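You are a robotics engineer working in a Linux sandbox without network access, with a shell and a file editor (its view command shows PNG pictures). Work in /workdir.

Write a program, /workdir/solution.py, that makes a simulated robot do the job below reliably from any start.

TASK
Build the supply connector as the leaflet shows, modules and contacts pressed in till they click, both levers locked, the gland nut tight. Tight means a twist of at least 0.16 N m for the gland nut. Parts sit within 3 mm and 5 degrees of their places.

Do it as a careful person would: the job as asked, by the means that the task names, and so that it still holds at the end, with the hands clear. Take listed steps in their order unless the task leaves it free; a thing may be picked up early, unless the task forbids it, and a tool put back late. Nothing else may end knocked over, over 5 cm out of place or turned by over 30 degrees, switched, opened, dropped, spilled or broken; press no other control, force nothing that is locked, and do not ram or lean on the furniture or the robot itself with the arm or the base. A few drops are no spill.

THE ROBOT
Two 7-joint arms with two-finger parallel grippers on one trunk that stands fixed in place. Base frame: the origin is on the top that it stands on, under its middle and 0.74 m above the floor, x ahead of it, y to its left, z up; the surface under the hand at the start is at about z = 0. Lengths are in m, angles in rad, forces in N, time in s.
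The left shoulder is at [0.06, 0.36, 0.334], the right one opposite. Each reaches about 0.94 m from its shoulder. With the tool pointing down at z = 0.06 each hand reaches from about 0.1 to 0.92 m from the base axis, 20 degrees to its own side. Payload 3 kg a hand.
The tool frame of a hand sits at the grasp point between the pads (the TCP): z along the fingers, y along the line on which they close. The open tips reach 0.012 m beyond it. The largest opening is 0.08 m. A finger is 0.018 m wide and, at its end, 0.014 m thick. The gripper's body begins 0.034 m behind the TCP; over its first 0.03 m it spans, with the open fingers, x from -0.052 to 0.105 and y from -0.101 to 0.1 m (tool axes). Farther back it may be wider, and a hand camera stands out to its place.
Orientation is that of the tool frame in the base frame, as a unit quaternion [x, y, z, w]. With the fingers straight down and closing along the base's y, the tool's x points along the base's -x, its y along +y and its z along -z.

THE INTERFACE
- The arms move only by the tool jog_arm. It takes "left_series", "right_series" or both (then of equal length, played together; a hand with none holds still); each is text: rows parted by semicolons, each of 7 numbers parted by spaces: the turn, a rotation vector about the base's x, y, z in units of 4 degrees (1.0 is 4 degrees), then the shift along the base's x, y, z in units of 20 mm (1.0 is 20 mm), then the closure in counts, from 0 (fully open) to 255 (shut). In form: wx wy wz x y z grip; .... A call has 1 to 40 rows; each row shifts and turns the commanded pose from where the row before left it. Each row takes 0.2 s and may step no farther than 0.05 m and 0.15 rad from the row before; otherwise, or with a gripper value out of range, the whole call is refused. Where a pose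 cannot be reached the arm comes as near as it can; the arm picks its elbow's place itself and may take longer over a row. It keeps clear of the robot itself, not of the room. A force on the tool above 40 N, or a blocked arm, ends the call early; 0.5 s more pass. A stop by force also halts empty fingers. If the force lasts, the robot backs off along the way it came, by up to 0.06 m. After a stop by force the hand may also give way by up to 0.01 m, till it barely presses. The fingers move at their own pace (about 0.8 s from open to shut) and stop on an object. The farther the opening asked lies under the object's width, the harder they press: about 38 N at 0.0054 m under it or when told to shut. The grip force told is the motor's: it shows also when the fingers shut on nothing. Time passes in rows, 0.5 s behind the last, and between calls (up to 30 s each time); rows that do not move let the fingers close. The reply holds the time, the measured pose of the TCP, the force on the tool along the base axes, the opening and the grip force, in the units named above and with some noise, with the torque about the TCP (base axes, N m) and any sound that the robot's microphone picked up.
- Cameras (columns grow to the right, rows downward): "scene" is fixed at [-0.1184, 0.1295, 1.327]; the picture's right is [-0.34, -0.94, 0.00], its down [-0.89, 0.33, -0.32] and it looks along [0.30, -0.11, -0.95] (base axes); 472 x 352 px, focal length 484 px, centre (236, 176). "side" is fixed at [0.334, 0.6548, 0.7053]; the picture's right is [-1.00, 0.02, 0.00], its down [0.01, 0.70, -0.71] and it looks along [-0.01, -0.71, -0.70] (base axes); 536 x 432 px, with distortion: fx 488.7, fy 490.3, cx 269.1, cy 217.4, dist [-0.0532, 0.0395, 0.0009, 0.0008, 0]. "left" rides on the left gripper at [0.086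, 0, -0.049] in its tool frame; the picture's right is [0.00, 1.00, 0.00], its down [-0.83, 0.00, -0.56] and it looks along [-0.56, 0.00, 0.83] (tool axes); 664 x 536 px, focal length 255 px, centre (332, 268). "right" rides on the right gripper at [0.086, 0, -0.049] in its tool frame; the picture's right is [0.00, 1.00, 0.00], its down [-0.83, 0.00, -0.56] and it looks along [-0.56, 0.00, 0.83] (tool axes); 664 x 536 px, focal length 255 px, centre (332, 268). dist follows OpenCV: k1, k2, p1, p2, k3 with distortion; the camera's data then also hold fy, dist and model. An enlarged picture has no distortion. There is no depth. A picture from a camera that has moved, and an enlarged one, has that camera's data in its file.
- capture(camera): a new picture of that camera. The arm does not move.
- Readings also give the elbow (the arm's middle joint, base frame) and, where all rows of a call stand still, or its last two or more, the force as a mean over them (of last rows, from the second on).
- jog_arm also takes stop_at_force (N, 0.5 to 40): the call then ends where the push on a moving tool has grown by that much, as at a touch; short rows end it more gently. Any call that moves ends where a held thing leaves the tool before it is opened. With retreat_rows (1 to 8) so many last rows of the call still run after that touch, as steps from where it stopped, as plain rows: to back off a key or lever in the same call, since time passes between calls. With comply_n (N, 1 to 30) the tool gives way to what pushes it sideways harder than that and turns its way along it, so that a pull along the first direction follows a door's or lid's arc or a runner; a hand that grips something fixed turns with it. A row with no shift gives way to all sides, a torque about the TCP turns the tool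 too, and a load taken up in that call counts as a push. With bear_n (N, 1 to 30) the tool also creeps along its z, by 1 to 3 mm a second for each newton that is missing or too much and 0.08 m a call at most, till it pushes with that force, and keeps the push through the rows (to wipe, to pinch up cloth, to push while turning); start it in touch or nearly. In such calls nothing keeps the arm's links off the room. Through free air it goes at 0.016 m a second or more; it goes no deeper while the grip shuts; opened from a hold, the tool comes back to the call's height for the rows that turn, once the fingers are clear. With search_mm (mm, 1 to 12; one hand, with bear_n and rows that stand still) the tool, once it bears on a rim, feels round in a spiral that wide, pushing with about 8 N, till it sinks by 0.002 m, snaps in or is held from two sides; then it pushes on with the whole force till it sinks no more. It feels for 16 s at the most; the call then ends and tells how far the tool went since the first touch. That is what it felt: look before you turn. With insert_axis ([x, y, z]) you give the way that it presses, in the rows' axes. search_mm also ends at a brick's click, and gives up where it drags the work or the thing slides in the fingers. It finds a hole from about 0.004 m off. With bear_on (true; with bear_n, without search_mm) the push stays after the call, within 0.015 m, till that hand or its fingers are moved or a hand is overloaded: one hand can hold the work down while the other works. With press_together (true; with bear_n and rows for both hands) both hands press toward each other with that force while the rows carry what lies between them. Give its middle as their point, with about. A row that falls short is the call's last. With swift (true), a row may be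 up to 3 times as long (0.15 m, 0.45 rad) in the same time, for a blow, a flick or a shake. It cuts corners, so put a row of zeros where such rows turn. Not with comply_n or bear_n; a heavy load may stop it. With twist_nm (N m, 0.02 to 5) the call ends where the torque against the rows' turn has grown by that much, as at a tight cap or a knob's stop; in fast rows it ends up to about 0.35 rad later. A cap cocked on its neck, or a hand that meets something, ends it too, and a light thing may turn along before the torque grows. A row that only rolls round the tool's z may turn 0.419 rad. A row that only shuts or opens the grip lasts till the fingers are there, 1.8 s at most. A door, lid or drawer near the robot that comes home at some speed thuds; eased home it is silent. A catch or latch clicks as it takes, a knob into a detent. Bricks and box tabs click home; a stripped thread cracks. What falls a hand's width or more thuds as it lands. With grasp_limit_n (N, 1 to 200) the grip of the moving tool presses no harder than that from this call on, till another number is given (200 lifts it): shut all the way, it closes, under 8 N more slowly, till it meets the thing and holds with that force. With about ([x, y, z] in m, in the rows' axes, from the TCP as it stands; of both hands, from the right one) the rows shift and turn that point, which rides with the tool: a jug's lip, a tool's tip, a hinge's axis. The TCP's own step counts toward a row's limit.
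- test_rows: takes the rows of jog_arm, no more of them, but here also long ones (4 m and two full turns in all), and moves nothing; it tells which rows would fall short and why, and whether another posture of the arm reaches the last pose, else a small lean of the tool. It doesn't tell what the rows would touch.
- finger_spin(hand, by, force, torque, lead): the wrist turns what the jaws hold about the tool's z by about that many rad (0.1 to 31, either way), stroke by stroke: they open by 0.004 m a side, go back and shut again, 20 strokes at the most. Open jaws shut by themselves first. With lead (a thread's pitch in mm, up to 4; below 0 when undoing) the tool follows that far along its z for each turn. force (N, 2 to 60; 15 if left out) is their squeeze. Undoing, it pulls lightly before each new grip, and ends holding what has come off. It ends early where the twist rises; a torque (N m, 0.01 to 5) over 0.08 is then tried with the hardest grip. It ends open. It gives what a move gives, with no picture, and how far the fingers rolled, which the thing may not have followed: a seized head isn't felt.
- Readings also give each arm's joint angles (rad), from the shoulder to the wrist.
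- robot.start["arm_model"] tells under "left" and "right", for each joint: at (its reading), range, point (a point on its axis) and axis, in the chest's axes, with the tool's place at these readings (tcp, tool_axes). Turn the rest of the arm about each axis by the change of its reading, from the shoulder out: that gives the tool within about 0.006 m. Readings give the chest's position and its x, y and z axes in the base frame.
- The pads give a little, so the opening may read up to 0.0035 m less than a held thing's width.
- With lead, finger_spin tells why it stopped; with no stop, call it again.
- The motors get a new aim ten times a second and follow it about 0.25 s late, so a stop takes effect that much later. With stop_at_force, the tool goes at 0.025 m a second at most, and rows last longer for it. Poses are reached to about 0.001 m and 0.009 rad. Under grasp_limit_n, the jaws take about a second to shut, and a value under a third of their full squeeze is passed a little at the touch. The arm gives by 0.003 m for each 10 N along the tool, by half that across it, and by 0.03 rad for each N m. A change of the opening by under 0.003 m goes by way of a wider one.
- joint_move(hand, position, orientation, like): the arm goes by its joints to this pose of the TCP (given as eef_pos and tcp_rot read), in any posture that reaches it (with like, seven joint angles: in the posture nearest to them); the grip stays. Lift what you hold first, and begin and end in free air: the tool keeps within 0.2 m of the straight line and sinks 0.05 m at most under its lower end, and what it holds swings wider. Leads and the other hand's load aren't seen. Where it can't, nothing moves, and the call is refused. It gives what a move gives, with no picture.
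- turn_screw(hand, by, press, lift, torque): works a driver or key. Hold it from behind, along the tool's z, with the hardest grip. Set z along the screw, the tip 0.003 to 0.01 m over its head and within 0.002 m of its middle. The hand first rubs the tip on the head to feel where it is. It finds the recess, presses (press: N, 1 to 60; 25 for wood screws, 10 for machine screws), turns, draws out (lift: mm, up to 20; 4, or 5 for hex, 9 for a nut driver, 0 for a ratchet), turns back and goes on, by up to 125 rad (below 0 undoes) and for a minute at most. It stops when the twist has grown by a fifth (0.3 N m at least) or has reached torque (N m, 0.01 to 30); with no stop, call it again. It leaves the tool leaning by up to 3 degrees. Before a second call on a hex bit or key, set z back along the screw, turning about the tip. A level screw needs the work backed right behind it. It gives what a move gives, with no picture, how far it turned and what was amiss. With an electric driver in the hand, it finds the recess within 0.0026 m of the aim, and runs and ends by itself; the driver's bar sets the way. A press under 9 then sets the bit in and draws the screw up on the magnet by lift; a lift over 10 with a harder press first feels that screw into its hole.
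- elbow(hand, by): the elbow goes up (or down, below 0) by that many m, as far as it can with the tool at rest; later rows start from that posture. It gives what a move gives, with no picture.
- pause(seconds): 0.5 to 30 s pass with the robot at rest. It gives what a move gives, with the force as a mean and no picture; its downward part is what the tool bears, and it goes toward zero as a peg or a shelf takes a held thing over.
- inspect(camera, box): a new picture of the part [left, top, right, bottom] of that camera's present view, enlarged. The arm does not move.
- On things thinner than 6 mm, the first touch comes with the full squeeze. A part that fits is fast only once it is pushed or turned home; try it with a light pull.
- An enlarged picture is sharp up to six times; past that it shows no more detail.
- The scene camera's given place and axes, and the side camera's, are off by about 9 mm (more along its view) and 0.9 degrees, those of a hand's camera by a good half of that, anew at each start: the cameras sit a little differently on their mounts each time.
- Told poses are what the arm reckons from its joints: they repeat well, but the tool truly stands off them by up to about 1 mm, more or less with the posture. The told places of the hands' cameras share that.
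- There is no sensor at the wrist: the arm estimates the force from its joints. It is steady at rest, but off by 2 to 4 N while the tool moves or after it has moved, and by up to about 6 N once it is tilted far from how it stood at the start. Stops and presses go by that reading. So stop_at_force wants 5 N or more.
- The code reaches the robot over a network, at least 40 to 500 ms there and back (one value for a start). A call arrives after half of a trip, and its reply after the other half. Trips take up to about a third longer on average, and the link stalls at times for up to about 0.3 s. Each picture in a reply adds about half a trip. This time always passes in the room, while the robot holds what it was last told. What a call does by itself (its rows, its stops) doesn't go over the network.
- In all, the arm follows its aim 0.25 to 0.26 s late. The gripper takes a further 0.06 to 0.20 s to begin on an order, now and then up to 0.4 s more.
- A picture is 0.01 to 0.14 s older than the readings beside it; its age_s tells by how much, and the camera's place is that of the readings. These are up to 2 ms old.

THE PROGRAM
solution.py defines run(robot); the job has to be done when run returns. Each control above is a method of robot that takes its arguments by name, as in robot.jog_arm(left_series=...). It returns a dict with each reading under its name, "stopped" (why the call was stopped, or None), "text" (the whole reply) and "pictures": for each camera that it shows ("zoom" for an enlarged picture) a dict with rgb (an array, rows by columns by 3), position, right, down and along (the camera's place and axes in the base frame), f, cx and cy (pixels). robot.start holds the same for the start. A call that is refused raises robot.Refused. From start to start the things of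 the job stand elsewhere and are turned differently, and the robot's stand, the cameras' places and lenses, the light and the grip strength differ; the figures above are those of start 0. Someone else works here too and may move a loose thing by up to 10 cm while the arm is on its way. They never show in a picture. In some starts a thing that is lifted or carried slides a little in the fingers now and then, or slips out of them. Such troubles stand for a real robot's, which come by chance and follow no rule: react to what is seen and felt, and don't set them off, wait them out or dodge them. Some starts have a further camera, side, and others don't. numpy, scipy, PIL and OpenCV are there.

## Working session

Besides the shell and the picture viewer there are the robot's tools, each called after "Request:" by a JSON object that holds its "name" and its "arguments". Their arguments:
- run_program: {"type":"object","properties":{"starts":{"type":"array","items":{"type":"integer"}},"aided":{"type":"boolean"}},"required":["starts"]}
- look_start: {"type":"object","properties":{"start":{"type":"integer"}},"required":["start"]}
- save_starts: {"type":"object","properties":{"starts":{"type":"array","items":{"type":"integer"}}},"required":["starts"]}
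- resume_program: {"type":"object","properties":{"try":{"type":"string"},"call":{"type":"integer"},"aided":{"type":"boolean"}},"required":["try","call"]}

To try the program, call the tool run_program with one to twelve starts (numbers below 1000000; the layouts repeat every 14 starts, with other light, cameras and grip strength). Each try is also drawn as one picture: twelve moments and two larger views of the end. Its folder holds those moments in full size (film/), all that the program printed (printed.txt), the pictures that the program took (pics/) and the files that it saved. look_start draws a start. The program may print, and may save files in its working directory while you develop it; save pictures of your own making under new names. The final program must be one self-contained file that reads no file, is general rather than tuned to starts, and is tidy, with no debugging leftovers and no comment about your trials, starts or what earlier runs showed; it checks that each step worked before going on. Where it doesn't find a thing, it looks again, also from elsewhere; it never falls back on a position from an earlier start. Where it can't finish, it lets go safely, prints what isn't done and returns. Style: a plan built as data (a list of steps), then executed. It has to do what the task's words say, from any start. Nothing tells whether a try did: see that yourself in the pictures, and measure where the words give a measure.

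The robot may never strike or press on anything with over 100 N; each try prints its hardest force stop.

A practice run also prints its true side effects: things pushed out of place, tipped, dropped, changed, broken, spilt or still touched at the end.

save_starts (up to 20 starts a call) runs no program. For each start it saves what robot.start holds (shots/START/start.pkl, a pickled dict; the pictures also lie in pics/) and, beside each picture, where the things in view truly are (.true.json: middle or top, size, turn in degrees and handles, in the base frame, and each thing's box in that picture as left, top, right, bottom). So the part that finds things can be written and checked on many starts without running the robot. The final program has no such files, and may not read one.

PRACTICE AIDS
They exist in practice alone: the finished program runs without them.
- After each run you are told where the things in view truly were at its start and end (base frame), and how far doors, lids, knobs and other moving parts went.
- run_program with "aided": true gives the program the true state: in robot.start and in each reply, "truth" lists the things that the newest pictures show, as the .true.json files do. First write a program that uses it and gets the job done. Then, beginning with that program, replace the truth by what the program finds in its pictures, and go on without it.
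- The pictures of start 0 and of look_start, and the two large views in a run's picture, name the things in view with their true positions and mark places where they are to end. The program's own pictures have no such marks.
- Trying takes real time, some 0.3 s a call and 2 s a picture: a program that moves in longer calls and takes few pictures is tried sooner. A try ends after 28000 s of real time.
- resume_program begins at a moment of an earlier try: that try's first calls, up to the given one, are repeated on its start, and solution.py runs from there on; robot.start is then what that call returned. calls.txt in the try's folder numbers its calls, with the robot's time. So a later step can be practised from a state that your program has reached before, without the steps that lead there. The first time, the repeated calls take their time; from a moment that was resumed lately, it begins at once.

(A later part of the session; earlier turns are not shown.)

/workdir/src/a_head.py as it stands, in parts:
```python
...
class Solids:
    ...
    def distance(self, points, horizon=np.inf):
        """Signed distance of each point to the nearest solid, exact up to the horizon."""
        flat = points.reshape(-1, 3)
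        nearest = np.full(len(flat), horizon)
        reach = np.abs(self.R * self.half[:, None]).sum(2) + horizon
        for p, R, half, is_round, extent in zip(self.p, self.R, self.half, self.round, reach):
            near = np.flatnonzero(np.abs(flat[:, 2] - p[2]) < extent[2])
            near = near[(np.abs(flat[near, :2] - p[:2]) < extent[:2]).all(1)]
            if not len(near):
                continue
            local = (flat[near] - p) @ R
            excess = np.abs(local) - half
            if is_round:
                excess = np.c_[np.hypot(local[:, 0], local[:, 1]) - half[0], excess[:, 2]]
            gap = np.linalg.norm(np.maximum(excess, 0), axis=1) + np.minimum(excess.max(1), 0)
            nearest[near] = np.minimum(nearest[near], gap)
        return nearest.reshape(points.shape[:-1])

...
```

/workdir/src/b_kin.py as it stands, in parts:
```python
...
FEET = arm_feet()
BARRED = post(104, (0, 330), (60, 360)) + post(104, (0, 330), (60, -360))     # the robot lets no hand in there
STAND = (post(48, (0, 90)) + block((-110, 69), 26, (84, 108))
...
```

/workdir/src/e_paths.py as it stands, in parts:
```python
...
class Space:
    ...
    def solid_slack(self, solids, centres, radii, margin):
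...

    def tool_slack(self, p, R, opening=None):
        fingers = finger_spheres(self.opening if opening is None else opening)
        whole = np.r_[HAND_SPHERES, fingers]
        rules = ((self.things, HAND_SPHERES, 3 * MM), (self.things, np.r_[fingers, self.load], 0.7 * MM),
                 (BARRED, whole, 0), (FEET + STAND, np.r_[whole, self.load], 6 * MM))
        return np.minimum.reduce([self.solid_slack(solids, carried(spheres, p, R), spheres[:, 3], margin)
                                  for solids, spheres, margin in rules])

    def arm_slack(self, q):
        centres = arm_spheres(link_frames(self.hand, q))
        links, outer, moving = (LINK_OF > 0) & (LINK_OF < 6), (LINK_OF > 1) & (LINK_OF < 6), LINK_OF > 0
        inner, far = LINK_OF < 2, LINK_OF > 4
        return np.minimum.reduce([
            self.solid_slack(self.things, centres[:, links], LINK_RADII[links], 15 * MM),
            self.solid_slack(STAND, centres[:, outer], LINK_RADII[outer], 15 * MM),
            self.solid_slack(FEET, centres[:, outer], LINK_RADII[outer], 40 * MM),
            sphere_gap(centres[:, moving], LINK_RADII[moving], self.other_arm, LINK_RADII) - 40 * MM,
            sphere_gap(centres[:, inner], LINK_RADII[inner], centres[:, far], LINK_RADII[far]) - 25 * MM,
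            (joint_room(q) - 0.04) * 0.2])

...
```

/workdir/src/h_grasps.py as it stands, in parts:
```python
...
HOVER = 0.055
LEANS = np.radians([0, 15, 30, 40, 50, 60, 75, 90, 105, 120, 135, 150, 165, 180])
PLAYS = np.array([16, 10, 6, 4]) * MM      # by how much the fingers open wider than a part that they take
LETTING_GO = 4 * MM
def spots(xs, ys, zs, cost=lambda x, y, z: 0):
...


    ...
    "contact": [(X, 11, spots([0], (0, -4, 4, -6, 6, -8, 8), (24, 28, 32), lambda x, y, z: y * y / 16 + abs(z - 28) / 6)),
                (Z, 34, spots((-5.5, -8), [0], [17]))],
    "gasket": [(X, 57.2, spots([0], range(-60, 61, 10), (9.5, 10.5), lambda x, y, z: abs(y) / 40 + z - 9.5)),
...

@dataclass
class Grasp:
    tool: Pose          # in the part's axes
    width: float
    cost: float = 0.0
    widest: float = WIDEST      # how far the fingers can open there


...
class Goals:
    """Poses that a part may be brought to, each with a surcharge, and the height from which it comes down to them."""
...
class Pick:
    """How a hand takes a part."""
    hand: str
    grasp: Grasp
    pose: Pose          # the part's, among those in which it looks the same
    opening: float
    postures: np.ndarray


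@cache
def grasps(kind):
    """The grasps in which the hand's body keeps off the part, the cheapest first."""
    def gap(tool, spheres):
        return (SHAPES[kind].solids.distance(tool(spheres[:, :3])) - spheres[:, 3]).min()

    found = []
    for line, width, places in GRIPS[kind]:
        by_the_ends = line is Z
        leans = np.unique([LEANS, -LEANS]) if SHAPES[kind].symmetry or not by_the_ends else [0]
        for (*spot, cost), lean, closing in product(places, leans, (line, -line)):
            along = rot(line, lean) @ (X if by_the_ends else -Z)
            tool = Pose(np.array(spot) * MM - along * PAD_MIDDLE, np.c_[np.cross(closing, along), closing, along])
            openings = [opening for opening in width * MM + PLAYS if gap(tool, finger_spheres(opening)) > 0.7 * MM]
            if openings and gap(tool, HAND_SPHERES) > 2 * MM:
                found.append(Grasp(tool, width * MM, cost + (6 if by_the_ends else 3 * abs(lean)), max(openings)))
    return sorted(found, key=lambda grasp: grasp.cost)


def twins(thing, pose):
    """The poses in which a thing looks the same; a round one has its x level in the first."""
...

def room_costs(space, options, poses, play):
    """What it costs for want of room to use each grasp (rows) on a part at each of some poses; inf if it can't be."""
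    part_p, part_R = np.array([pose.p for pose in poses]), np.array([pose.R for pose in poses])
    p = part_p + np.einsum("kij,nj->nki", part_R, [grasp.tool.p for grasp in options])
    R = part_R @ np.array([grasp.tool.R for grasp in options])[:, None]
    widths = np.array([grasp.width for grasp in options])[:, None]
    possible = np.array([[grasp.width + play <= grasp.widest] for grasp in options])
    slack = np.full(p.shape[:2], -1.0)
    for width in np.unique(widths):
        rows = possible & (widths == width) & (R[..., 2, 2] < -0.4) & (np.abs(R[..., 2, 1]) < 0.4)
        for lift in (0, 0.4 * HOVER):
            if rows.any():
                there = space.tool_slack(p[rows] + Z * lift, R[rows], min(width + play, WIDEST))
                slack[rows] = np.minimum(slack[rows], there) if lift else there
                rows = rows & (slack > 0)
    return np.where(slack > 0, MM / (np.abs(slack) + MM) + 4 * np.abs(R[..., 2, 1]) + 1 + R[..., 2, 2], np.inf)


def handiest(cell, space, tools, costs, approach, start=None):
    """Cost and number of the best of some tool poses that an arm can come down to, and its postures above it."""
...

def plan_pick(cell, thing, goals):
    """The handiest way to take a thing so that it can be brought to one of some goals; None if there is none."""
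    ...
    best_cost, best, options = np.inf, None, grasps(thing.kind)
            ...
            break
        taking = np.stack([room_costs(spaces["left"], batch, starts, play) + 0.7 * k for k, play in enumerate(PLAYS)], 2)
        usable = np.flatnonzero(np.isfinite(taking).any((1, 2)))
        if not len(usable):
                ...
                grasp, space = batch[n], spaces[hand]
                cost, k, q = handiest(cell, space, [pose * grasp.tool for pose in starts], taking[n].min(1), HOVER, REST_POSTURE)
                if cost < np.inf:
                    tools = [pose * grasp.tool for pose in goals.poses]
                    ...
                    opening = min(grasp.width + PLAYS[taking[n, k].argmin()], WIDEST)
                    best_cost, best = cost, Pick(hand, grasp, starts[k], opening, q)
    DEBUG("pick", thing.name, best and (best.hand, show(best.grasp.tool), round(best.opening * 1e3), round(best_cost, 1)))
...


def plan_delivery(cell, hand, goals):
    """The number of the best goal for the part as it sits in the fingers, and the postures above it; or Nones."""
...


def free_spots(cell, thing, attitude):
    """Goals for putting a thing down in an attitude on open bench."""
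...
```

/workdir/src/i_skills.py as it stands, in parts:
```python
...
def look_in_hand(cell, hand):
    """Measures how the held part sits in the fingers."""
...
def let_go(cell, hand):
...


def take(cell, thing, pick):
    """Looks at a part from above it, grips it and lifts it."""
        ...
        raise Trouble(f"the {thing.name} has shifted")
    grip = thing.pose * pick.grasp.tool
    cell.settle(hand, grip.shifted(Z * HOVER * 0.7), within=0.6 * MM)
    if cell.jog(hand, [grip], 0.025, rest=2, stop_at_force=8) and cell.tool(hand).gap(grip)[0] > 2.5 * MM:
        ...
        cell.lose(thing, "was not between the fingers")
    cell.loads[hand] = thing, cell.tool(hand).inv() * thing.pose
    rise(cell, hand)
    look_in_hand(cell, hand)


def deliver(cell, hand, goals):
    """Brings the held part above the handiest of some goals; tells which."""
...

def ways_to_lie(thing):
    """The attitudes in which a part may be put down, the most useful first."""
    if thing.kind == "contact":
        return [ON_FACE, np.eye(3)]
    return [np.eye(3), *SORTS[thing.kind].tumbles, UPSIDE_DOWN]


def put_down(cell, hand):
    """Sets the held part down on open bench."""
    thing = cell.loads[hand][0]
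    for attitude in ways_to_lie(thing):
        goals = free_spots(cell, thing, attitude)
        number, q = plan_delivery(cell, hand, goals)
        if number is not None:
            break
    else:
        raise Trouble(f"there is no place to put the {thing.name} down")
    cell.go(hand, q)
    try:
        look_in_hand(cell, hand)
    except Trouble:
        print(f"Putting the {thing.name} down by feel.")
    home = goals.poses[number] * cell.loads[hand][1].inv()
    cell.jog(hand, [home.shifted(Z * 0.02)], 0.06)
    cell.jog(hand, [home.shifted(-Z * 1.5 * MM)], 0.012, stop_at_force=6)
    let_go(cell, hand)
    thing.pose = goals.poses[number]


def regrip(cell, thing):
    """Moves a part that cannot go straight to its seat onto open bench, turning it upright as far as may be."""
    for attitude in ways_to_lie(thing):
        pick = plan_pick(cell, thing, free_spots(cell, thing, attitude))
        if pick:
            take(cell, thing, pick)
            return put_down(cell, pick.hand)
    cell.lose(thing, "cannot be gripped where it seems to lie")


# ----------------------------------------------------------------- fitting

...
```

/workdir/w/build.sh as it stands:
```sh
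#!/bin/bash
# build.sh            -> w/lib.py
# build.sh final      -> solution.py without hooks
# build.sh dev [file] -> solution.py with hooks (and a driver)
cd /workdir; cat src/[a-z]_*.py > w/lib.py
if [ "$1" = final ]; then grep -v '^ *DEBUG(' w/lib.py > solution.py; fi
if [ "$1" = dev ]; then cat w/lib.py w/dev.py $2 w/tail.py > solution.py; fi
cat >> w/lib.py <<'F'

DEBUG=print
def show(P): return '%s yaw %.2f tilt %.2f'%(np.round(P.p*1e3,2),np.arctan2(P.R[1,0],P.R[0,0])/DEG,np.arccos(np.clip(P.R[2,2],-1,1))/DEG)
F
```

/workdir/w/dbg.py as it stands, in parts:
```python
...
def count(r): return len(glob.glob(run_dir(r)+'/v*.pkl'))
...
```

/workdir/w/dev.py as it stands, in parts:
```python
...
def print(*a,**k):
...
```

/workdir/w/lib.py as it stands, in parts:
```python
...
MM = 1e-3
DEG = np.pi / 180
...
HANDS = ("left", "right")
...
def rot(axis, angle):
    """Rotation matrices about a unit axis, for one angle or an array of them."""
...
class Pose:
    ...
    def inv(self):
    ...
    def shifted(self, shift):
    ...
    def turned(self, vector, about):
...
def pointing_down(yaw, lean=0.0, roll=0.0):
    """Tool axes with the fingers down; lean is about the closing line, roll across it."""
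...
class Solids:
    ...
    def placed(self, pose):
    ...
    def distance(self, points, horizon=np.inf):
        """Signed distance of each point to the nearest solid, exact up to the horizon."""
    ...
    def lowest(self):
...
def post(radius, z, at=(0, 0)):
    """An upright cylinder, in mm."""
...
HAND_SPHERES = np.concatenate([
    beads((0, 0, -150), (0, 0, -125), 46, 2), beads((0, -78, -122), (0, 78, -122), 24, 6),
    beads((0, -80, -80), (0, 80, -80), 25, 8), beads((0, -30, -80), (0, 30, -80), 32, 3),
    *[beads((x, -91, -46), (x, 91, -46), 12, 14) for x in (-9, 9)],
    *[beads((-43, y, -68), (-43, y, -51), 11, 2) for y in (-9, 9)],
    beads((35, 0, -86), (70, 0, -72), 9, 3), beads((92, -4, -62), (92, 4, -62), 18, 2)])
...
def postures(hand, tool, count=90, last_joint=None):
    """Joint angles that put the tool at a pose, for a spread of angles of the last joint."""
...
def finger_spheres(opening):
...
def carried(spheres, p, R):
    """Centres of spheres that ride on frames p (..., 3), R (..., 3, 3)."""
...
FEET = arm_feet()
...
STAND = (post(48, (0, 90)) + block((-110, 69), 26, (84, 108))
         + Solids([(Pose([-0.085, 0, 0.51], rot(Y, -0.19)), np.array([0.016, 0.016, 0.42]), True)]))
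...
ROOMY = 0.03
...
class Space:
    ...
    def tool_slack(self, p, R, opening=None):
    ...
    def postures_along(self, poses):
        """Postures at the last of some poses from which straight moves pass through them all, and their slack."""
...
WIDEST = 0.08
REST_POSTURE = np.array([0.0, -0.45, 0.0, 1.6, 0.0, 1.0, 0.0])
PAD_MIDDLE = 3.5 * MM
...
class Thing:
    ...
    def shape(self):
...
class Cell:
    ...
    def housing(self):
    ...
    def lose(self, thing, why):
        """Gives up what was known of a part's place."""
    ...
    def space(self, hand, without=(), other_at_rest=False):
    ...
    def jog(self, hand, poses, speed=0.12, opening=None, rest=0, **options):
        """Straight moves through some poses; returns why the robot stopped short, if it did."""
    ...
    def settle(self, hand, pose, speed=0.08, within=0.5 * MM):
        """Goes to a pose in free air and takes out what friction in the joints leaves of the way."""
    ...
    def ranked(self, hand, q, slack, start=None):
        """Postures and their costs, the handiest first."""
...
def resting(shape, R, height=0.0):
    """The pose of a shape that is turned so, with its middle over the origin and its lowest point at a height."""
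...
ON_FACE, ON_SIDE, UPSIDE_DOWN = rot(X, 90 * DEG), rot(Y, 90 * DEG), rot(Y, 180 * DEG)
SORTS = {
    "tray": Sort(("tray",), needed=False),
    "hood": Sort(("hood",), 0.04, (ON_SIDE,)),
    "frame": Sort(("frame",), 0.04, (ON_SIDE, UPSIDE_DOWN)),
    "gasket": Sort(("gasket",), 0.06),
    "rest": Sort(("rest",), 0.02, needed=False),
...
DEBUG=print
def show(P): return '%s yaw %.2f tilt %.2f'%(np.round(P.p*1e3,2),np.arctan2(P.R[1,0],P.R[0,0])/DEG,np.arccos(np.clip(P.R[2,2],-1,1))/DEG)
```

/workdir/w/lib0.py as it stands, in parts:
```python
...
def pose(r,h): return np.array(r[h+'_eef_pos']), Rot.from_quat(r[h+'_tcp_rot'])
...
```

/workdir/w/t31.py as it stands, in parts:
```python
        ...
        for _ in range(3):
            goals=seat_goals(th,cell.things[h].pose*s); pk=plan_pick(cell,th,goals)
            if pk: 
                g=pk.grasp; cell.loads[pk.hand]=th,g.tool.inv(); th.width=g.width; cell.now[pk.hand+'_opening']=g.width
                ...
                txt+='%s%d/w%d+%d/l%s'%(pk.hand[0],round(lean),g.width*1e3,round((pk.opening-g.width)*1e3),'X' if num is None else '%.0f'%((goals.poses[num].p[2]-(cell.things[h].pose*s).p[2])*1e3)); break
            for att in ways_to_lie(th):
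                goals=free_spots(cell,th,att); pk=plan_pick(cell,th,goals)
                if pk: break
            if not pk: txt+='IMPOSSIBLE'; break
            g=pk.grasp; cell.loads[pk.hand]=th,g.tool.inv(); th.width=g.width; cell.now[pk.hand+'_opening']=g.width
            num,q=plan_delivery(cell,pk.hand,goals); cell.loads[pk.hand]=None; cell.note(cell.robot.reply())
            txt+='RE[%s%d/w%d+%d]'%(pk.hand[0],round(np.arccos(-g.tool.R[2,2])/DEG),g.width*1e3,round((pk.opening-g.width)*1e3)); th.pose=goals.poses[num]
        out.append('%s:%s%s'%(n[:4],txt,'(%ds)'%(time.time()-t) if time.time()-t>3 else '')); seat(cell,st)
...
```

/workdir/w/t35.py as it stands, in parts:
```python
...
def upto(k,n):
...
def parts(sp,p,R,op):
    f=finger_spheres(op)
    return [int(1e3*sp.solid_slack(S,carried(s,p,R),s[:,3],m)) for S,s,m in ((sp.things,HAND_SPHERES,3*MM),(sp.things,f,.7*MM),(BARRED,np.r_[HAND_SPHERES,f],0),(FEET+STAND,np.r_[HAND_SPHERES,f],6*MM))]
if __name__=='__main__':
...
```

```bash
cd /workdir && cat > w/ed.py <<'E'
def sub(p,a,b,n=1):
    p='/workdir/src/'+p; s=open(p).read(); assert s.count(a)>=1,(p,a); open(p,'w').write(s.replace(a,b) if n==0 else s.replace(a,b,n))
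def cut(p,a,b,new):
    p='/workdir/src/'+p; s=open(p).read(); i=s.index(a); j=s.index(b,i+1) if b else len(s); open(p,'w').write(s[:i]+new+s[j:])
E
cd w; python - <<'E'
from ed import *
sub('b_kin.py','''BARRED = post(104, (0, 330), (60, 360)) + post(104, (0, 330), (60, -360))     # the robot lets no hand in there''','''COLUMNS = post(70, (50, 330), (60, 360)) + post(70, (50, 330), (60, -360))     # the robot keeps its hands off these''')
sub('e_paths.py','(BARRED, whole, 0)','(COLUMNS, whole, 34 * MM)')
p='h_grasps.py'
sub(p,'''    opening: float
    postures: np.ndarray
''','''    opening: float
    postures: np.ndarray
    skew: float         # about the vertical; the part comes round as the fingers close

    def tool(self, pose):
        """The tool's pose for taking the part at a pose."""
        tool = pose * self.grasp.tool
        return Pose(tool.p, rot(Z, self.skew) @ tool.R)
''')
sub(p,'def room_costs(space, options, poses, play):','def room_costs(space, options, poses, play, skew=0.0):')
sub(p,'R = part_R @ np.array','R = rot(Z, skew) @ part_R @ np.array')
sub(p,'def plan_pick(cell, thing, goals):','def plan_pick(cell, thing, goals, skew=0.0):')
sub(p,'''        taking = np.stack([room_costs(spaces["left"], batch, starts, play) + 0.7 * k for k, play in enumerate(PLAYS)], 2)
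''','''        taking = np.stack([room_costs(spaces["left"], batch, starts, play, skew) + 0.7 * k
                           for k, play in enumerate(PLAYS[:1] if skew else PLAYS)], 2)
''')
sub(p,'''                cost, k, q = handiest(cell, space, [pose * grasp.tool for pose in starts], taking[n].min(1), HOVER, REST_POSTURE)
''','''                tools = [skewed(pose * grasp.tool, skew) for pose in starts]
                cost, k, q = handiest(cell, space, tools, taking[n].min(1), HOVER, REST_POSTURE)
''')
cut(p,'''
    def tool(self, pose):''','\n\n@cache','''

def skewed(tool, skew):
    return Pose(tool.p, rot(Z, skew) @ tool.R)
''')
sub(p,'Pick(hand, grasp, starts[k], opening, q)','Pick(hand, grasp, starts[k], opening, q, skew)')
sub(p,'''                (Z, 34, spots((-5.5''','''                (X, 8, spots([0], (-6, 6, -8, 8), [7], lambda x, y, z: 9)), (Z, 34, spots((-5.5''')
p='i_skills.py'
sub(p,'''    grip = thing.pose * pick.grasp.tool
''','''    grip = skewed(thing.pose * pick.grasp.tool, pick.skew)
''')
sub(p,'''    cell.loads[hand] = thing, cell.tool(hand).inv() * thing.pose
''','''    cell.loads[hand] = thing, cell.tool(hand).inv() * thing.pose.turned(Z * pick.skew, grip.p)
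''')
sub(p,'''    for attitude in ways_to_lie(thing):
        pick = plan_pick(cell, thing, free_spots(cell, thing, attitude))
''','''    for skew, attitude in product(np.radians([0, 18, -18, 32, -32]), ways_to_lie(thing)):
        pick = plan_pick(cell, thing, free_spots(cell, thing, attitude), skew)
''')
E
cd ..; w/build.sh; cd w; python - <<'E'
s=open('t31.py').read()
s=s.replace("for att in ways_to_lie(th):","for sk,att in product(np.radians([0,18,-18,32,-32]),ways_to_lie(th)):").replace("pk=plan_pick(cell,th,goals)\n                if pk: break","pk=plan_pick(cell,th,goals,sk)\n                if pk: break").replace("txt+='RE[","txt+='s%d'%round(sk/DEG)+'RE[")
open('t31.py','w').write(s)
E
(python t31.py 4 13 > /tmp/a.txt 2>&1 &  python t31.py 9 > /tmp/b.txt 2>&1; wait); cat /tmp/a.txt /tmp/b.txt
```

```text
4 fram:l0/w38+16/l0(3s) beig:l0/w30+16/l0 blue:l0/w30+16/l0 blac:l0/w30+16/l0 gree:IMPOSSIBLE(19s) oran:l30/w30+16/l0 whit:l0/w30+16/l0 firs:l0/w11+16/l0(6s) seco:l15/w11+16/l0(4s) gask:r15/w57+16/l5(3s) hood:l15/w55+16/l0 plug:r15/w18+16/l3(6s) nut:r15/w34+16/l0(4s)
13 fram:l0/w38+16/l0 beig:l30/w30+16/l0 blue:l0/w30+16/l0 blac:l0/w30+16/l0 gree:l0/w30+16/l0 oran:l0/w30+16/l0 whit:l0/w30+16/l0 firs:l0/w11+16/l0(5s) seco:r0/w11+16/l0(4s) gask:l40/w57+16/l0(3s) hood:r40/w27+16/l0 plug:l0/w18+16/l2(7s) nut:l0/w34+16/l0
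9 fram:l0/w43+6/l0(3s) beig:r0/w30+16/l0 blue:l0/w30+16/l0 blac:r15/w30+16/l0 gree:l0/w30+16/l0 oran:l30/w30+16/l0 whit:l0/w30+16/l0 firs:r0/w11+16/l0(6s) seco:IMPOSSIBLE(30s) gask:s0RE[l0/w5+16]l0/w57+16/l0(11s) hood:l0/w55+16/l0 plug:r0/w18+16/l2(4s) nut:r0/w34+16/l0
```

```bash
cd /workdir && cat > w/t38.py <<'E'
from t35 import *
rng=np.random.default_rng(0)
for k,n,op,pts in ((4,'green module',.042,[(0,0,30),(0,-5,33),(0,5,33)]),(9,'second contact',.022,[(0,7,7),(0,-7,7),(0,7,17),(0,-7,17)])):
    cell,st=upto(k,n); th=cell.things[n]; sp=cell.space('left',[th],True)
    res=[]
    for pt in pts:
      for yaw,lean,roll in product(np.arange(0,360,6),np.arange(-66,67,6),(0,-10,10,-20,20)):
        R=pointing_down(yaw*DEG,lean*DEG,roll*DEG); res.append((th.pose(np.array(pt)*MM)-R[:,2]*PAD_MIDDLE,R,yaw,lean,roll,pt))
    p=np.array([r[0] for r in res]); R=np.array([r[1] for r in res]); s=np.concatenate([sp.tool_slack(p[i:i+2000],R[i:i+2000],op) for i in range(0,len(p),2000)])
    print('==',k,n,show(th.pose))
    for roll in (0,10,20):
        ii=[i for i in np.argsort(-s) if abs(res[i][4])==roll][:4]
        for i in ii: print(round(s[i]*1e3,1),res[i][2:],'closing in part',(th.pose.R.T@R[i][:,1]).round(2),parts(sp,p[i],R[i],op))
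E
cd w; sed -i 's/(BARRED,np.r_\[HAND_SPHERES,f\],0)/(COLUMNS,np.r_[HAND_SPHERES,f],34*MM)/' t35.py; python t38.py
```

```text
== 4 green module [141. 277.   0.] yaw 64.00 tilt 0.00
2.8 (np.int64(138), np.int64(-36), 0, (0, -5, 33)) closing in part [-0.96  0.28  0.  ] [6, 20, 2, 29]
2.8 (np.int64(132), np.int64(-36), 0, (0, -5, 33)) closing in part [-0.93  0.37  0.  ] [6, 20, 2, 27]
1.9 (np.int64(144), np.int64(-36), 0, (0, -5, 33)) closing in part [-0.98  0.17  0.  ] [3, 20, 1, 29]
1.9 (np.int64(126), np.int64(-36), 0, (0, -5, 33)) closing in part [-0.88  0.47  0.  ] [3, 20, 1, 25]
3.5 (np.int64(126), np.int64(-36), -10, (0, -5, 33)) closing in part [-0.92  0.37  0.14] [5, 16, 3, 29]
3.5 (np.int64(144), np.int64(-36), 10, (0, -5, 33)) closing in part [-0.95  0.27 -0.14] [5, 16, 3, 28]
3.4 (np.int64(132), np.int64(-36), -10, (0, -5, 33)) closing in part [-0.95  0.27  0.14] [5, 16, 3, 29]
3.4 (np.int64(138), np.int64(-36), 10, (0, -5, 33)) closing in part [-0.92  0.37 -0.14] [5, 16, 3, 26]
2.6 (np.int64(144), np.int64(-36), 20, (0, -5, 33)) closing in part [-0.89  0.36 -0.28] [2, 12, 4, 26]
2.6 (np.int64(150), np.int64(-36), 20, (0, -5, 33)) closing in part [-0.92  0.27 -0.28] [2, 12, 5, 28]
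2.6 (np.int64(120), np.int64(-36), -20, (0, -5, 33)) closing in part [-0.89  0.36  0.28] [2, 12, 6, 29]
2.6 (np.int64(126), np.int64(-36), -20, (0, -5, 33)) closing in part [-0.92  0.26  0.28] [2, 12, 4, 29]
== 9 second contact [ 164.7 -302.     5. ] yaw 1.00 tilt 90.00
-8.1 (np.int64(0), np.int64(54), 0, (0, 7, 7)) closing in part [ 0.02  0.   -1.  ] [-6, 0, -8, 21]
-8.4 (np.int64(354), np.int64(54), 0, (0, 7, 7)) closing in part [ 0.12  0.   -0.99] [-6, 0, -8, 19]
-8.5 (np.int64(60), np.int64(54), 0, (0, 7, 7)) closing in part [-0.86  0.   -0.52] [-7, 0, -8, 19]
-8.7 (np.int64(210), np.int64(-30), 0, (0, 7, 7)) closing in part [ 0.48 -0.    0.87] [-8, 0, -8, 24]
-6.2 (np.int64(72), np.int64(54), -10, (0, 7, 17)) closing in part [-0.89  0.1  -0.45] [-6, -2, -4, 13]
-6.2 (np.int64(72), np.int64(54), -10, (0, 7, 7)) closing in part [-0.89  0.1  -0.45] [-6, -2, 0, 18]
-6.2 (np.int64(348), np.int64(54), 10, (0, 7, 17)) closing in part [ 0.08 -0.1  -0.99] [-6, -2, -6, 18]
-6.2 (np.int64(84), np.int64(54), -10, (0, 7, 7)) closing in part [-0.96  0.1  -0.26] [-6, -2, -5, 14]
-6.4 (np.int64(342), np.int64(48), 20, (0, 7, 7)) closing in part [ 0.07 -0.23 -0.97] [-6, -4, 0, 20]
-6.4 (np.int64(342), np.int64(48), 20, (0, 7, 17)) closing in part [ 0.07 -0.23 -0.97] [-5, -4, -6, 18]
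-6.6 (np.int64(246), np.int64(-24), 20, (0, 7, 7)) closing in part [ 0.79 -0.31  0.52] [-6, -6, -3, 20]
-7.0 (np.int64(342), np.int64(42), 20, (0, 7, 7)) closing in part [ 0.09 -0.25 -0.96] [-6, -5, -6, 20]
```

```bash
cd /workdir/w; python - <<'E'
from ed import *
p='h_grasps.py'
sub(p,"[0, 15, 30, 40, 50, 60, 75, 90, 105, 120, 135, 150, 165, 180]","[0, 15, 30, 35, 40, 45, 50, 60, 75, 90, 105, 120, 130, 140, 150, 165, 180]")
cut(p,'''@dataclass
class Pick:''','@cache','''@dataclass(frozen=True)
class Nudge:
    """By how much the hand stands off a grasp where there is no room for it; the closing fingers bring the part along."""
    skew: float = 0.0       # about the vertical
    offset: float = 0.0     # along the closing line

    def apply(self, p, R):
        R = rot(Z, self.skew) @ R
        return p + R[..., 1] * self.offset, R

    def tool(self, pose):
        return Pose(*self.apply(pose.p, pose.R))


NUDGES = sorted((Nudge(skew * DEG, offset * MM) for skew in (0, 17, -17, 30, -30) for offset in (0, 12, -12, 26, -26)),
                key=lambda nudge: abs(nudge.skew) + 30 * abs(nudge.offset))


@dataclass
class Pick:
    """How a hand takes a part."""
    hand: str
    grasp: Grasp
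    nudge: Nudge
    pose: Pose          # the part's, among those in which it looks the same
    opening: float
    postures: np.ndarray


''')
cut(p,'def room_costs','def plan_delivery','''def backed(tool, distance=HOVER):
    return tool.shifted(-tool.R[:, 2] * distance)


def room_costs(space, options, poses, play, nudge=None):
    """What it costs for want of room to use each grasp (rows) on a part at each of some poses; inf if it can't be.

    The hand leaves straight up. To take a part (with a nudge, which may be none at all) it comes along its fingers.
    """
    part_p, part_R = np.array([pose.p for pose in poses]), np.array([pose.R for pose in poses])
    p = part_p + np.einsum("kij,nj->nki", part_R, [grasp.tool.p for grasp in options])
    p, R = (nudge or Nudge()).apply(p, part_R @ np.array([grasp.tool.R for grasp in options])[:, None])
    wider = play + 2 * abs(nudge.offset) if nudge else play
    checks = [(0, 0, wider), (0.4 * HOVER, 0, LETTING_GO)] + [(0, 0.4 * HOVER, wider), (0, HOVER, wider)] * bool(nudge)
    widths = np.array([[grasp.width] for grasp in options])
    possible = np.array([[grasp.width + wider <= grasp.widest] for grasp in options])
    slack = np.where(possible & (R[..., 2, 2] < -0.4) & (np.abs(R[..., 2, 1]) < 0.4), ROOMY, -1)
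    for width, (up, back, extra) in product(np.unique(widths), checks):
        rows = (widths == width) & (slack > 0)
        if rows.any():
            there = space.tool_slack(p[rows] + Z * up - R[rows][..., 2] * back, R[rows], width + extra)
            slack[rows] = np.minimum(slack[rows], there)
    return np.where(slack > 0, MM / (np.abs(slack) + MM) + 4 * np.abs(R[..., 2, 1]) + 1 + R[..., 2, 2], np.inf)


def handiest(cell, space, tools, costs, approach=None, start=None):
    """Cost and number of the best of some tool poses that an arm can come to, and its postures on the way there.

    It comes down from a height, or else along its fingers.
    """
    best = np.inf, None, None
    for k in np.argsort(costs)[:24]:
        if costs[k] < best[0] - 0.5:
            way = [tools[k].shifted(Z * (approach or HOVER))] + [backed(tools[k])] * (approach is None)
            q, cost = cell.ranked(space.hand, *space.postures_along([tools[k], *way]), start)
            if len(q) and costs[k] + 0.5 * cost[0] < best[0]:
                best = costs[k] + 0.5 * cost[0], k, q
    return best


def plan_pick(cell, thing, goals, nudge=Nudge()):
    """The handiest way to take a thing so that it can be brought to one of some goals; None if there is none."""
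    starts, random = twins(thing, thing.pose), np.random.default_rng(cell.tries)
    spaces = {hand: cell.space(hand, [thing], other_at_rest=True) for hand in HANDS}
    whims = dict(zip(HANDS, random.uniform(0, max(cell.tries - 1, 0), 2)))
    plays = PLAYS[:1] if nudge.skew else PLAYS
    best_cost, best, options = np.inf, None, grasps(thing.kind)
    for first in range(0, len(options), 40):
        batch = [grasp for grasp in options[first:first + 40] if grasp.cost < best_cost - 1.5]
        if not batch:
            break
        taking = np.stack([room_costs(spaces["left"], batch, starts, play, nudge) + 0.7 * k
                           for k, play in enumerate(plays)], 2)
        usable = np.flatnonzero(np.isfinite(taking).any((1, 2)))
        if not len(usable):
            continue
        batch, taking = [batch[n] for n in usable], taking[usable]
        leaving = room_costs(spaces["left"], batch, goals.poses, LETTING_GO) + goals.surcharges
        own = [grasp.cost for grasp in batch] + random.uniform(0, max(cell.tries - 1, 0), len(batch))
        least = own + taking.min((1, 2)) + leaving.min(1)
        for n, hand in product(np.argsort(least)[:12], HANDS):
            if least[n] + whims[hand] < best_cost - 1.5:
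                grasp, space = batch[n], spaces[hand]
                tools = [nudge.tool(pose * grasp.tool) for pose in starts]
                cost, k, q = handiest(cell, space, tools, taking[n].min(1), start=REST_POSTURE)
                if cost < np.inf:
                    tools = [pose * grasp.tool for pose in goals.poses]
                    cost += own[n] + whims[hand] + handiest(cell, space, tools, leaving[n], goals.approach, q[0])[0]
                if cost < best_cost:
                    opening = grasp.width + plays[taking[n, k].argmin()] + 2 * abs(nudge.offset)
                    best_cost, best = cost, Pick(hand, grasp, nudge, starts[k], opening, q)
    DEBUG("pick", thing.name, best and (best.hand, show(best.grasp.tool), round(best.opening * 1e3), round(best_cost, 1), nudge))
    return best


''')
sub(p,'''            openings = [opening for opening in width * MM + PLAYS if gap(tool, finger_spheres(opening)) > 0.7 * MM]
            if openings and gap(tool, HAND_SPHERES) > 2 * MM:
                found.append(Grasp(tool, width * MM, cost + (6 if by_the_ends else 3 * abs(lean)), max(openings)))
''','''            openings = [opening for opening in (*width * MM + PLAYS, WIDEST) if all(
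                gap(backed(tool, back), finger_spheres(opening)) > 0.7 * MM for back in (0, 8 * MM, 16 * MM))]
            if openings and openings[0] < WIDEST and gap(tool, HAND_SPHERES) > 2 * MM:
                widest = WIDEST if len(openings) > len(PLAYS) else openings[0]
                found.append(Grasp(tool, width * MM, cost + (6 if by_the_ends else 3 * abs(lean)), widest))
''')
cut(p,'def free_spots',None,'''def ways_to_lie(thing):
    """The attitudes in which a part may be put down, the most useful first."""
    if thing.kind == "contact":
        return [ON_FACE, np.eye(3)]
    return [np.eye(3), *SORTS[thing.kind].tumbles, UPSIDE_DOWN]


def free_spots(cell, thing):
    """Goals for putting a thing down on open bench."""
    solids = cell.solids([thing]) + FEET + STAND + COLUMNS
    places = np.array(list(product(np.arange(0.2, 0.49, 0.02), cell.housing.p[1] + np.arange(-0.44, 0.45, 0.02), [0.004])))
    room = solids.distance(places, 0.2) - thing.shape.radius
    merit = np.minimum(room, 0.08) - 0.04 * np.linalg.norm(places - thing.middle, axis=1)
    poses, surcharges = [], []
    for _ in range(4):
        k = merit.argmax()
        for (rank, attitude), yaw in product(enumerate(ways_to_lie(thing)), np.arange(12) * 30 * DEG):
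            for spin in (0, np.pi) if attitude[2, 2] < 0.9 else (0,):
                pose = resting(thing.shape, rot(Z, yaw) @ attitude @ rot(Z, spin)).shifted(places[k] * [1, 1, 0])
                if solids.distance(pose(thing.shape.skin), 0.02).min() > 8 * MM:
                    poses += [pose, pose.shifted(Z * 3 * MM)]
                    surcharges += [5 * rank + 20 * (0.08 - merit[k]) + drop for drop in (0, 2)]
        merit = merit - 0.05 * (np.linalg.norm(places - places[k], axis=1) < 0.12)
    return Goals(poses or [thing.pose], np.array(surcharges or [0.0]), HOVER)
''')
p='i_skills.py'
cut(p,'def ways_to_lie','# ----------------------------------------------------------------- fitting','''def put_down(cell, hand):
    """Sets the held part down on open bench."""
    thing = cell.loads[hand][0]
    goals = free_spots(cell, thing)
    goal = goals.poses[deliver(cell, hand, goals)]
    try:
        look_in_hand(cell, hand)
    except Lost:
        raise
    except Trouble:
        print(f"Putting the {thing.name} down by feel.")
    goal = goal.shifted(-Z * thing.shape.solids.placed(goal).lowest())
    home = goal * cell.loads[hand][1].inv()
    cell.jog(hand, [home.shifted(Z * 0.02)], 0.06)
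    cell.jog(hand, [home.shifted(-Z * MM)], 0.012, stop_at_force=6)
    let_go(cell, hand)
    thing.pose = goal


def regrip(cell, thing):
    """Moves a part that cannot go straight to its seat onto open bench, turning it upright as far as may be."""
    goals = free_spots(cell, thing)
    for nudge in NUDGES:
        pick = plan_pick(cell, thing, goals, nudge)
        if pick:
            take(cell, thing, pick)
            return put_down(cell, pick.hand)
    cell.lose(thing, "cannot be gripped where it seems to lie")


''')
sub(p,'skewed(thing.pose * pick.grasp.tool, pick.skew)','pick.nudge.tool(thing.pose * pick.grasp.tool)')
sub(p,'cell.tool(hand).inv() * thing.pose.turned(Z * pick.skew, grip.p)','cell.tool(hand).inv() * grip * pick.grasp.tool.inv()')
sub(p,'cell.settle(hand, grip.shifted(Z * HOVER * 0.7), within=0.6 * MM)','cell.settle(hand, backed(grip, 0.7 * HOVER), within=0.6 * MM)')
s=open('t31.py').read()
a=s.index("            for sk,att"); b=s.index("            if not pk: txt")
s=s[:a]+'''            goals=free_spots(cell,th)
            for nd in NUDGES:
                pk=plan_pick(cell,th,goals,nd)
                if pk: break
'''+s[b:]
s=s.replace("'s%d'%round(sk/DEG)","'s%d,%d'%(round(nd.skew/DEG),nd.offset*1e3)")
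open('t31.py','w').write(s)
E
cd ..; w/build.sh; cd w; (python t31.py 4 13 10 > /tmp/a.txt 2>&1 &  python t31.py 9 > /tmp/b.txt 2>&1; wait); cat /tmp/a.txt /tmp/b.txt
```

```text
4 fram:l0/w38+16/l0(12s) beig:l0/w30+16/l0 blue:l0/w30+16/l0 blac:l0/w30+16/l0 gree:s-17,0RE[r35/w30+16]l0/w30+16/l0(7s) oran:l30/w30+16/l0 whit:l0/w30+16/l0 firs:l0/w11+16/l0(10s) seco:l15/w11+16/l0(5s) gask:r15/w57+16/l5(8s) hood:l15/w55+16/l0(3s) plug:r15/w18+16/l3(10s) nut:r15/w34+16/l0(6s)
13 fram:l0/w38+16/l0 beig:l35/w30+16/l0 blue:l0/w30+16/l0 blac:l0/w30+16/l0 gree:l0/w30+16/l0 oran:l0/w30+16/l0 whit:l0/w30+16/l0 firs:l0/w11+16/l0(7s) seco:l15/w11+16/l0(8s) gask:l40/w57+16/l0(5s) hood:r40/w27+16/l0 plug:l0/w18+16/l2(9s) nut:l0/w34+16/l0
10 fram:l0/w38+16/l0 beig:l0/w30+16/l0 blue:s0,0RE[r90/w36+16]r60/w30+16/l0(8s) blac:l0/w30+16/l0 gree:r0/w30+16/l0 oran:l0/w30+16/l0 whit:l0/w30+16/l0 firs:l0/w11+16/l0(7s) seco:l0/w11+16/l0(7s) gask:l0/w57+16/l0 hood:r0/w55+16/l0 plug:r0/w18+16/l2(7s) nut:l30/w34+16/l0(3s)
9 fram:l0/w43+6/l0(13s) beig:r0/w30+16/l0 blue:l0/w30+16/l0 blac:r15/w30+16/l0 gree:l0/w30+16/l0 oran:l30/w30+16/l0 whit:l0/w30+16/l0 firs:r0/w11+16/l0(12s) seco:IMPOSSIBLE(83s) gask:s0,0RE[l0/w5+16]l0/w57+16/l0(19s) hood:l0/w55+16/l0(3s) plug:r0/w18+16/l2(6s) nut:r0/w34+16/l0(4s)
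```

```bash
cd /workdir && cat > w/t38.py <<'E'
from t35 import *
cell,st=upto(9,'second contact'); th=cell.things['second contact']; sp=cell.space('left',[th],True)
for off in (0,.012,.026,.030):
  for pts,w,ax in (([(0,7,7),(0,9,5),(0,7,17),(0,9,24)],.008,0),([(0,7,17),(0,9,17)],.034,2)):
    op=w+2*off+.01
    if op>.0801: continue
    res=[]
    for pt in pts:
      for yaw,lean,sg in product(np.arange(0,360,5),np.arange(-60,61,5),(1,-1)):
        R=pointing_down(yaw*DEG,lean*DEG)
        if abs(th.pose.R[:,ax]@R[:,1])>np.cos(42*DEG): res.append((th.pose(np.array(pt)*MM)-R[:,2]*PAD_MIDDLE+R[:,1]*off*sg,R,int(yaw),int(lean),sg,pt))
    p=np.array([r[0] for r in res]); R=np.array([r[1] for r in res]); s=np.concatenate([np.minimum.reduce([sp.tool_slack(p[i:i+2000]-R[i:i+2000,:,2]*b,R[i:i+2000],op) for b in (0,.022)]) for i in range(0,len(p),2000)])
    for i in np.argsort(-s)[:3]: print(off,w,round(s[i]*1e3,1),res[i][2:],'skew',round(np.arccos(abs(th.pose.R[:,ax]@R[i][:,1]))/DEG),parts(sp,p[i],R[i],op),(p[i]*1e3).round())
print([(n,show(t.pose)) for n,t in cell.things.items() if n in('gasket','rest')])
E
cd w; python t38.py
```

```text
0 0.008 -6.1 (245, -35, 1, (0, 9, 5)) skew 26 [-6, 1, -6, 19] [ 166. -305.   17.]
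0 0.008 -6.1 (245, -35, -1, (0, 9, 5)) skew 26 [-6, 1, -6, 19] [ 166. -305.   17.]
0 0.008 -6.3 (65, 55, 1, (0, 9, 5)) skew 26 [-3, 1, -6, 20] [ 166. -304.   16.]
0 0.034 -9.2 (10, 55, 1, (0, 7, 17)) skew 9 [-9, 0, -9, 23] [ 168. -319.   14.]
0 0.034 -9.2 (10, 55, -1, (0, 7, 17)) skew 9 [-9, 0, -9, 23] [ 168. -319.   14.]
0 0.034 -9.5 (5, 55, -1, (0, 7, 17)) skew 4 [-7, 0, -9, 20] [ 168. -319.   14.]
0.012 0.008 -4.0 (75, 55, -1, (0, 9, 5)) skew 16 [-3, 0, -1, 14] [ 177. -307.   16.]
0.012 0.008 -5.2 (75, 50, -1, (0, 9, 5)) skew 16 [-1, 1, -5, 15] [ 177. -308.   16.]
0.012 0.008 -5.6 (70, 50, -1, (0, 9, 5)) skew 21 [-5, 1, -5, 18] [ 177. -309.   16.]
0.012 0.034 -5.3 (355, 55, 1, (0, 9, 17)) skew 6 [-5, 1, -4, 15] [ 169. -307.   16.]
0.012 0.034 -5.5 (350, 55, 1, (0, 9, 17)) skew 11 [-5, 1, -4, 12] [ 170. -308.   16.]
0.012 0.034 -6.0 (355, 55, 1, (0, 7, 17)) skew 6 [-5, 0, -4, 15] [ 169. -307.   14.]
0.026 0.008 -5.5 (240, -25, 1, (0, 9, 5)) skew 31 [-2, -5, -4, 21] [ 188. -319.   17.]
0.026 0.008 -5.6 (230, -25, 1, (0, 9, 5)) skew 41 [-2, -5, -3, 24] [ 186. -323.   17.]
0.026 0.008 -6.1 (235, -25, 1, (0, 9, 5)) skew 36 [-2, -6, -1, 22] [ 187. -321.   17.]
0.03 0.008 -3.8 (70, 40, -1, (0, 9, 5)) skew 21 [-1, -1, -3, 18] [ 194. -315.   17.]
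0.03 0.008 -4.5 (65, 40, -1, (0, 9, 5)) skew 26 [-1, -1, -4, 19] [ 193. -318.   17.]
0.03 0.008 -4.7 (65, 40, -1, (0, 7, 7)) skew 26 [-3, 0, -4, 18] [ 193. -320.   15.]
[('gasket', '[ 250. -309.   10.] yaw -4.00 tilt 0.00'), ('rest', '[ 250. -308.    0.] yaw -4.00 tilt 0.00')]
```

```bash
cd /workdir/w; python - <<'E'
from ed import *
sub('a_head.py','''        for p, R, half, is_round, extent in zip(self.p, self.R, self.half, self.round, reach):
''','''        close = ((self.p + reach > flat.min(0, initial=np.inf)) & (self.p - reach < flat.max(0, initial=-np.inf))).all(1)
        for p, R, half, is_round, extent in zip(*(values[close] for values in (self.p, self.R, self.half, self.round, reach))):
''')
cut('e_paths.py','    def tool_slack','    def arm_slack','''    def tool_slack(self, p, R, opening=None, leeway=0.0):
        """The slack of the hand at some poses; where it is well below zero, it is not reckoned to the end."""
        fingers = finger_spheres(self.opening if opening is None else opening)
        whole = np.r_[HAND_SPHERES, fingers]
        rules = ((COLUMNS, whole, 34 * MM - leeway), (self.things, np.r_[fingers, self.load], 0.7 * MM),
                 (self.things, HAND_SPHERES, 3 * MM - leeway), (FEET + STAND, np.r_[whole, self.load], 6 * MM))
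        slack = np.full(p.shape[:-1], ROOMY)
        R = np.broadcast_to(R, slack.shape + (3, 3))
        for solids, spheres, margin in rules:
            rows = slack > -6 * MM
            there = self.solid_slack(solids, carried(spheres, p[rows], R[rows]), spheres[:, 3], margin)
            slack[rows] = np.minimum(slack[rows], there)
        return slack

''')
p='h_grasps.py'
sub(p,'''    offset: float = 0.0     # along the closing line
''','''    offset: float = 0.0     # along the closing line
    leeway: float = 0.0     # how much of the safety margin round the hand's body is given up
''')
cut(p,'NUDGES = ','\n\n@dataclass','''NUDGES = sorted((Nudge(skew * DEG, offset * MM, leeway * MM)
                 for skew, offset, leeway in product((0, 17, -17, 30, -30), (0, 12, -12, 26, -26), (0, 4))),
                key=lambda nudge: (nudge.leeway, abs(nudge.skew) + 30 * abs(nudge.offset)))
''')
sub(p,"R[rows], width + extra)","R[rows], width + extra, leeway)")
sub(p,"    wider = play + 2 * abs(nudge.offset) if nudge else play\n","    wider, leeway = (play + 2 * abs(nudge.offset), nudge.leeway) if nudge else (play, 0)\n")
sub(p,"(X, 8, spots([0], (-6, 6, -8, 8), [7], lambda x, y, z: 9))","(X, 8, spots([0], (-7, 7, -9, 9), [5], lambda x, y, z: 9))")
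sub(p,"45, 50, 60, 75, 90, 105, 120, 130, 140, 150, 165, 180]","45, 50, 60, 75, 90, 105, 120, 130, 135, 140, 145, 150, 165, 180]")
sub(p,"plays = PLAYS[:1] if nudge.skew else PLAYS","plays = PLAYS[:2] if nudge.skew else PLAYS")
E
cd ..; w/build.sh; cd w; cat > t39.py <<'E'
from t35 import *
import time
cell,st=upto(9,'second contact'); th=cell.things['second contact']; goals=free_spots(cell,th); lib.DEBUG=lambda *a:None
for nd in NUDGES[20:]:
    t=time.time(); pk=plan_pick(cell,th,goals,nd)
    if pk:
        T=nd.tool(pk.pose*pk.grasp.tool); print(nd,'%.1fs'%(time.time()-t),pk.hand,pk.opening,show(T),T.R[:,0].round(2),parts(cell.space(pk.hand,[th],True),T.p,T.R,pk.opening))
print(time.time()-t)
E
python t39.py
```

```text
0.34246182441711426
```

```bash
cd /workdir/w; cat > t39.py <<'E'
from t35 import *
cell,st=upto(9,'second contact'); th=cell.things['second contact']; sp=cell.space('left',[th],True)
opts=[o for o in grasps('contact') if abs(o.width-.008)<1e-4]; print(len(opts),sorted({round(o.widest*1e3) for o in opts}),sorted({round(np.arccos(-o.tool.R[2,2])/DEG) for o in opts}))
starts=twins(th,th.pose); print([s.R[2,0].round(2) for s in starts])
for nd in (Nudge(17*DEG,.012,.004),Nudge(-17*DEG,.012,.004),Nudge(17*DEG,-.012,.004),Nudge(-17*DEG,-.012,.004)):
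  res=[]
  for o in opts:
    for s in starts:
        T=nd.tool(s*o.tool)
        if T.R[2,2]<-.4 and abs(T.R[2,1])<.4: res.append((parts(sp,T.p,T.R,o.width+.034),T,[parts(sp,T.p+d,T.R,op) for d,op in ((Z*.022,.012),(-T.R[:,2]*.022,.042),(-T.R[:,2]*.055,.042))]))
  for a,T,b in sorted(res,key=lambda r:-min(r[0]))[:2]: print(a,show(T),b)
E
python t39.py
```

```text
296 [24, 80] [0, 15, 30, 35, 40, 45, 50, 60, 75, 90, 105, 120, 130, 135, 140, 145, 150, 165, 180]
[np.float64(0.0), np.float64(0.26), np.float64(0.5), np.float64(0.71), np.float64(0.87), np.float64(0.97), np.float64(1.0), np.float64(0.97), np.float64(0.87), np.float64(0.71), np.float64(0.5), np.float64(0.26), np.float64(0.0), np.float64(-0.26), np.float64(-0.5), np.float64(-0.71), np.float64(-0.87), np.float64(-0.97), np.float64(-1.0), np.float64(-0.97), np.float64(-0.87), np.float64(-0.71), np.float64(-0.5), np.float64(-0.26)]
[-26, -20, -30, -32] [ 177.74 -306.42    1.1 ] yaw 132.15 tilt 118.88 [[-8, 5, -50, -47], [-15, -9, -34, -35], [0, 6, -30, -14]]
[-26, -20, -30, -32] [ 177.74 -306.42    1.1 ] yaw 132.15 tilt 118.88 [[-8, 5, -50, -47], [-15, -9, -34, -35], [0, 6, -30, -14]]
[-7, -5, -7, 5] [ 156.   -301.08   17.04] yaw -88.86 tilt 128.38 [[12, 20, -12, 14], [1, 8, -3, 22], [18, 22, 19, 29]]
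[-7, -5, -7, 5] [ 156.   -301.08   17.04] yaw -88.86 tilt 128.38 [[12, 20, -12, 14], [1, 8, -3, 22], [18, 22, 19, 29]]
[-18, -18, -24, -25] [ 177.06 -300.53    3.28] yaw -92.29 tilt 123.64 [[3, 7, -33, -25], [-6, -6, -21, -25], [11, 11, -14, 0]]
[-18, -18, -24, -25] [ 177.06 -300.53    3.28] yaw -92.29 tilt 123.64 [[3, 7, -33, -25], [-6, -6, -21, -25], [11, 11, -14, 0]]
[-3, 0, 0, 15] [ 176.28 -307.44   16.01] yaw -106.00 tilt 125.00 [[10, 23, 0, 28], [5, 6, 9, 29], [21, 18, 26, 29]]
[-3, 0, 0, 15] [ 176.28 -307.44   16.01] yaw -106.00 tilt 125.00 [[10, 23, 0, 28], [5, 6, 9, 29], [21, 18, 26, 29]]
```

```bash
cd /workdir/w; python - <<'E'
from ed import *
p='h_grasps.py'
sub(p,"    widest: float = WIDEST      # how far the fingers can open there\n","    openings: tuple = (0, np.inf)       # between which the fingers get past the part\n")
cut(p,"            openings = [opening for","    return sorted(found","""            openings = [opening for opening in width * MM + PLAYS if all(
                gap(backed(tool, back), finger_spheres(opening)) > 0.7 * MM for back in (0, 8 * MM, 16 * MM))]
            if openings and gap(tool, HAND_SPHERES) > 2 * MM:
                widest = WIDEST if openings[0] == width * MM + PLAYS[0] else openings[0]
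                found.append(Grasp(tool, width * MM, cost + (6 if by_the_ends else 3 * abs(lean)), (openings[-1], widest)))
""")
sub(p,"[[grasp.width + wider <= grasp.widest] for grasp in options]","[[not nudge or grasp.openings[0] <= grasp.width + wider <= grasp.openings[1]] for grasp in options]")
E
cd ..; w/build.sh; cd w; cat > t39.py <<'E'
from t35 import *
import time
cell,st=upto(9,'second contact'); th=cell.things['second contact']; goals=free_spots(cell,th); lib.DEBUG=lambda *a:None
for nd in NUDGES[20:]:
    t=time.time(); pk=plan_pick(cell,th,goals,nd)
    if pk:
        T=nd.tool(pk.pose*pk.grasp.tool); print(nd,'%.1fs'%(time.time()-t),pk.hand,pk.opening,show(T),T.R[:,0].round(2),parts(cell.space(pk.hand,[th],True),T.p,T.R,pk.opening))
print(time.time()-t)
E
python t39.py
```

```text
0.3830885887145996
```

```bash
cd /workdir/w; cat > t40.py <<'E'
from t35 import *
cell,st=upto(9,'second contact'); th=cell.things['second contact']; sp=cell.space('left',[th],True)
opts=[o for o in grasps('contact') if abs(o.width-.008)<1e-4]; starts=twins(th,th.pose)
for nd in (Nudge(-17*DEG,.012,.004),Nudge(-17*DEG,-.012,.004),Nudge(-17*DEG,-.026,.004),Nudge(-17*DEG,.026,.004)):
  for play in PLAYS[:2]:
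    c=room_costs(sp,opts,starts,play,nd); print(nd,play,np.isfinite(c).sum())
    for i,j in np.argwhere(np.isfinite(c))[:3]:
        T=nd.tool(starts[j]*opts[i].tool); print('  ',show(T),T.R[:,0].round(2),[len(cell.space(h,[th],True).postures_along([T,T.shifted(Z*HOVER),backed(T)])[0]) for h in HANDS],[len(postures(h,T)) for h in HANDS], np.isfinite(room_costs(sp,[opts[i]],free_spots(cell,th).poses,LETTING_GO)).sum())
E
python t40.py
```

```text
Nudge(skew=-0.29670597283903605, offset=0.012, leeway=0.004) 0.016 0
Nudge(skew=-0.29670597283903605, offset=0.012, leeway=0.004) 0.01 0
Nudge(skew=-0.29670597283903605, offset=-0.012, leeway=0.004) 0.016 0
Nudge(skew=-0.29670597283903605, offset=-0.012, leeway=0.004) 0.01 2
   [ 176.28 -307.44   16.01] yaw -106.00 tilt 125.00 [-0.16 -0.55  0.82] [36, 22] [143, 54] 0
   [ 176.28 -307.44   16.01] yaw -106.00 tilt 125.00 [-0.16 -0.55  0.82] [36, 22] [143, 54] 0
Nudge(skew=-0.29670597283903605, offset=-0.026, leeway=0.004) 0.016 0
Nudge(skew=-0.29670597283903605, offset=-0.026, leeway=0.004) 0.01 0
Nudge(skew=-0.29670597283903605, offset=0.026, leeway=0.004) 0.016 0
Nudge(skew=-0.29670597283903605, offset=0.026, leeway=0.004) 0.01 0
```

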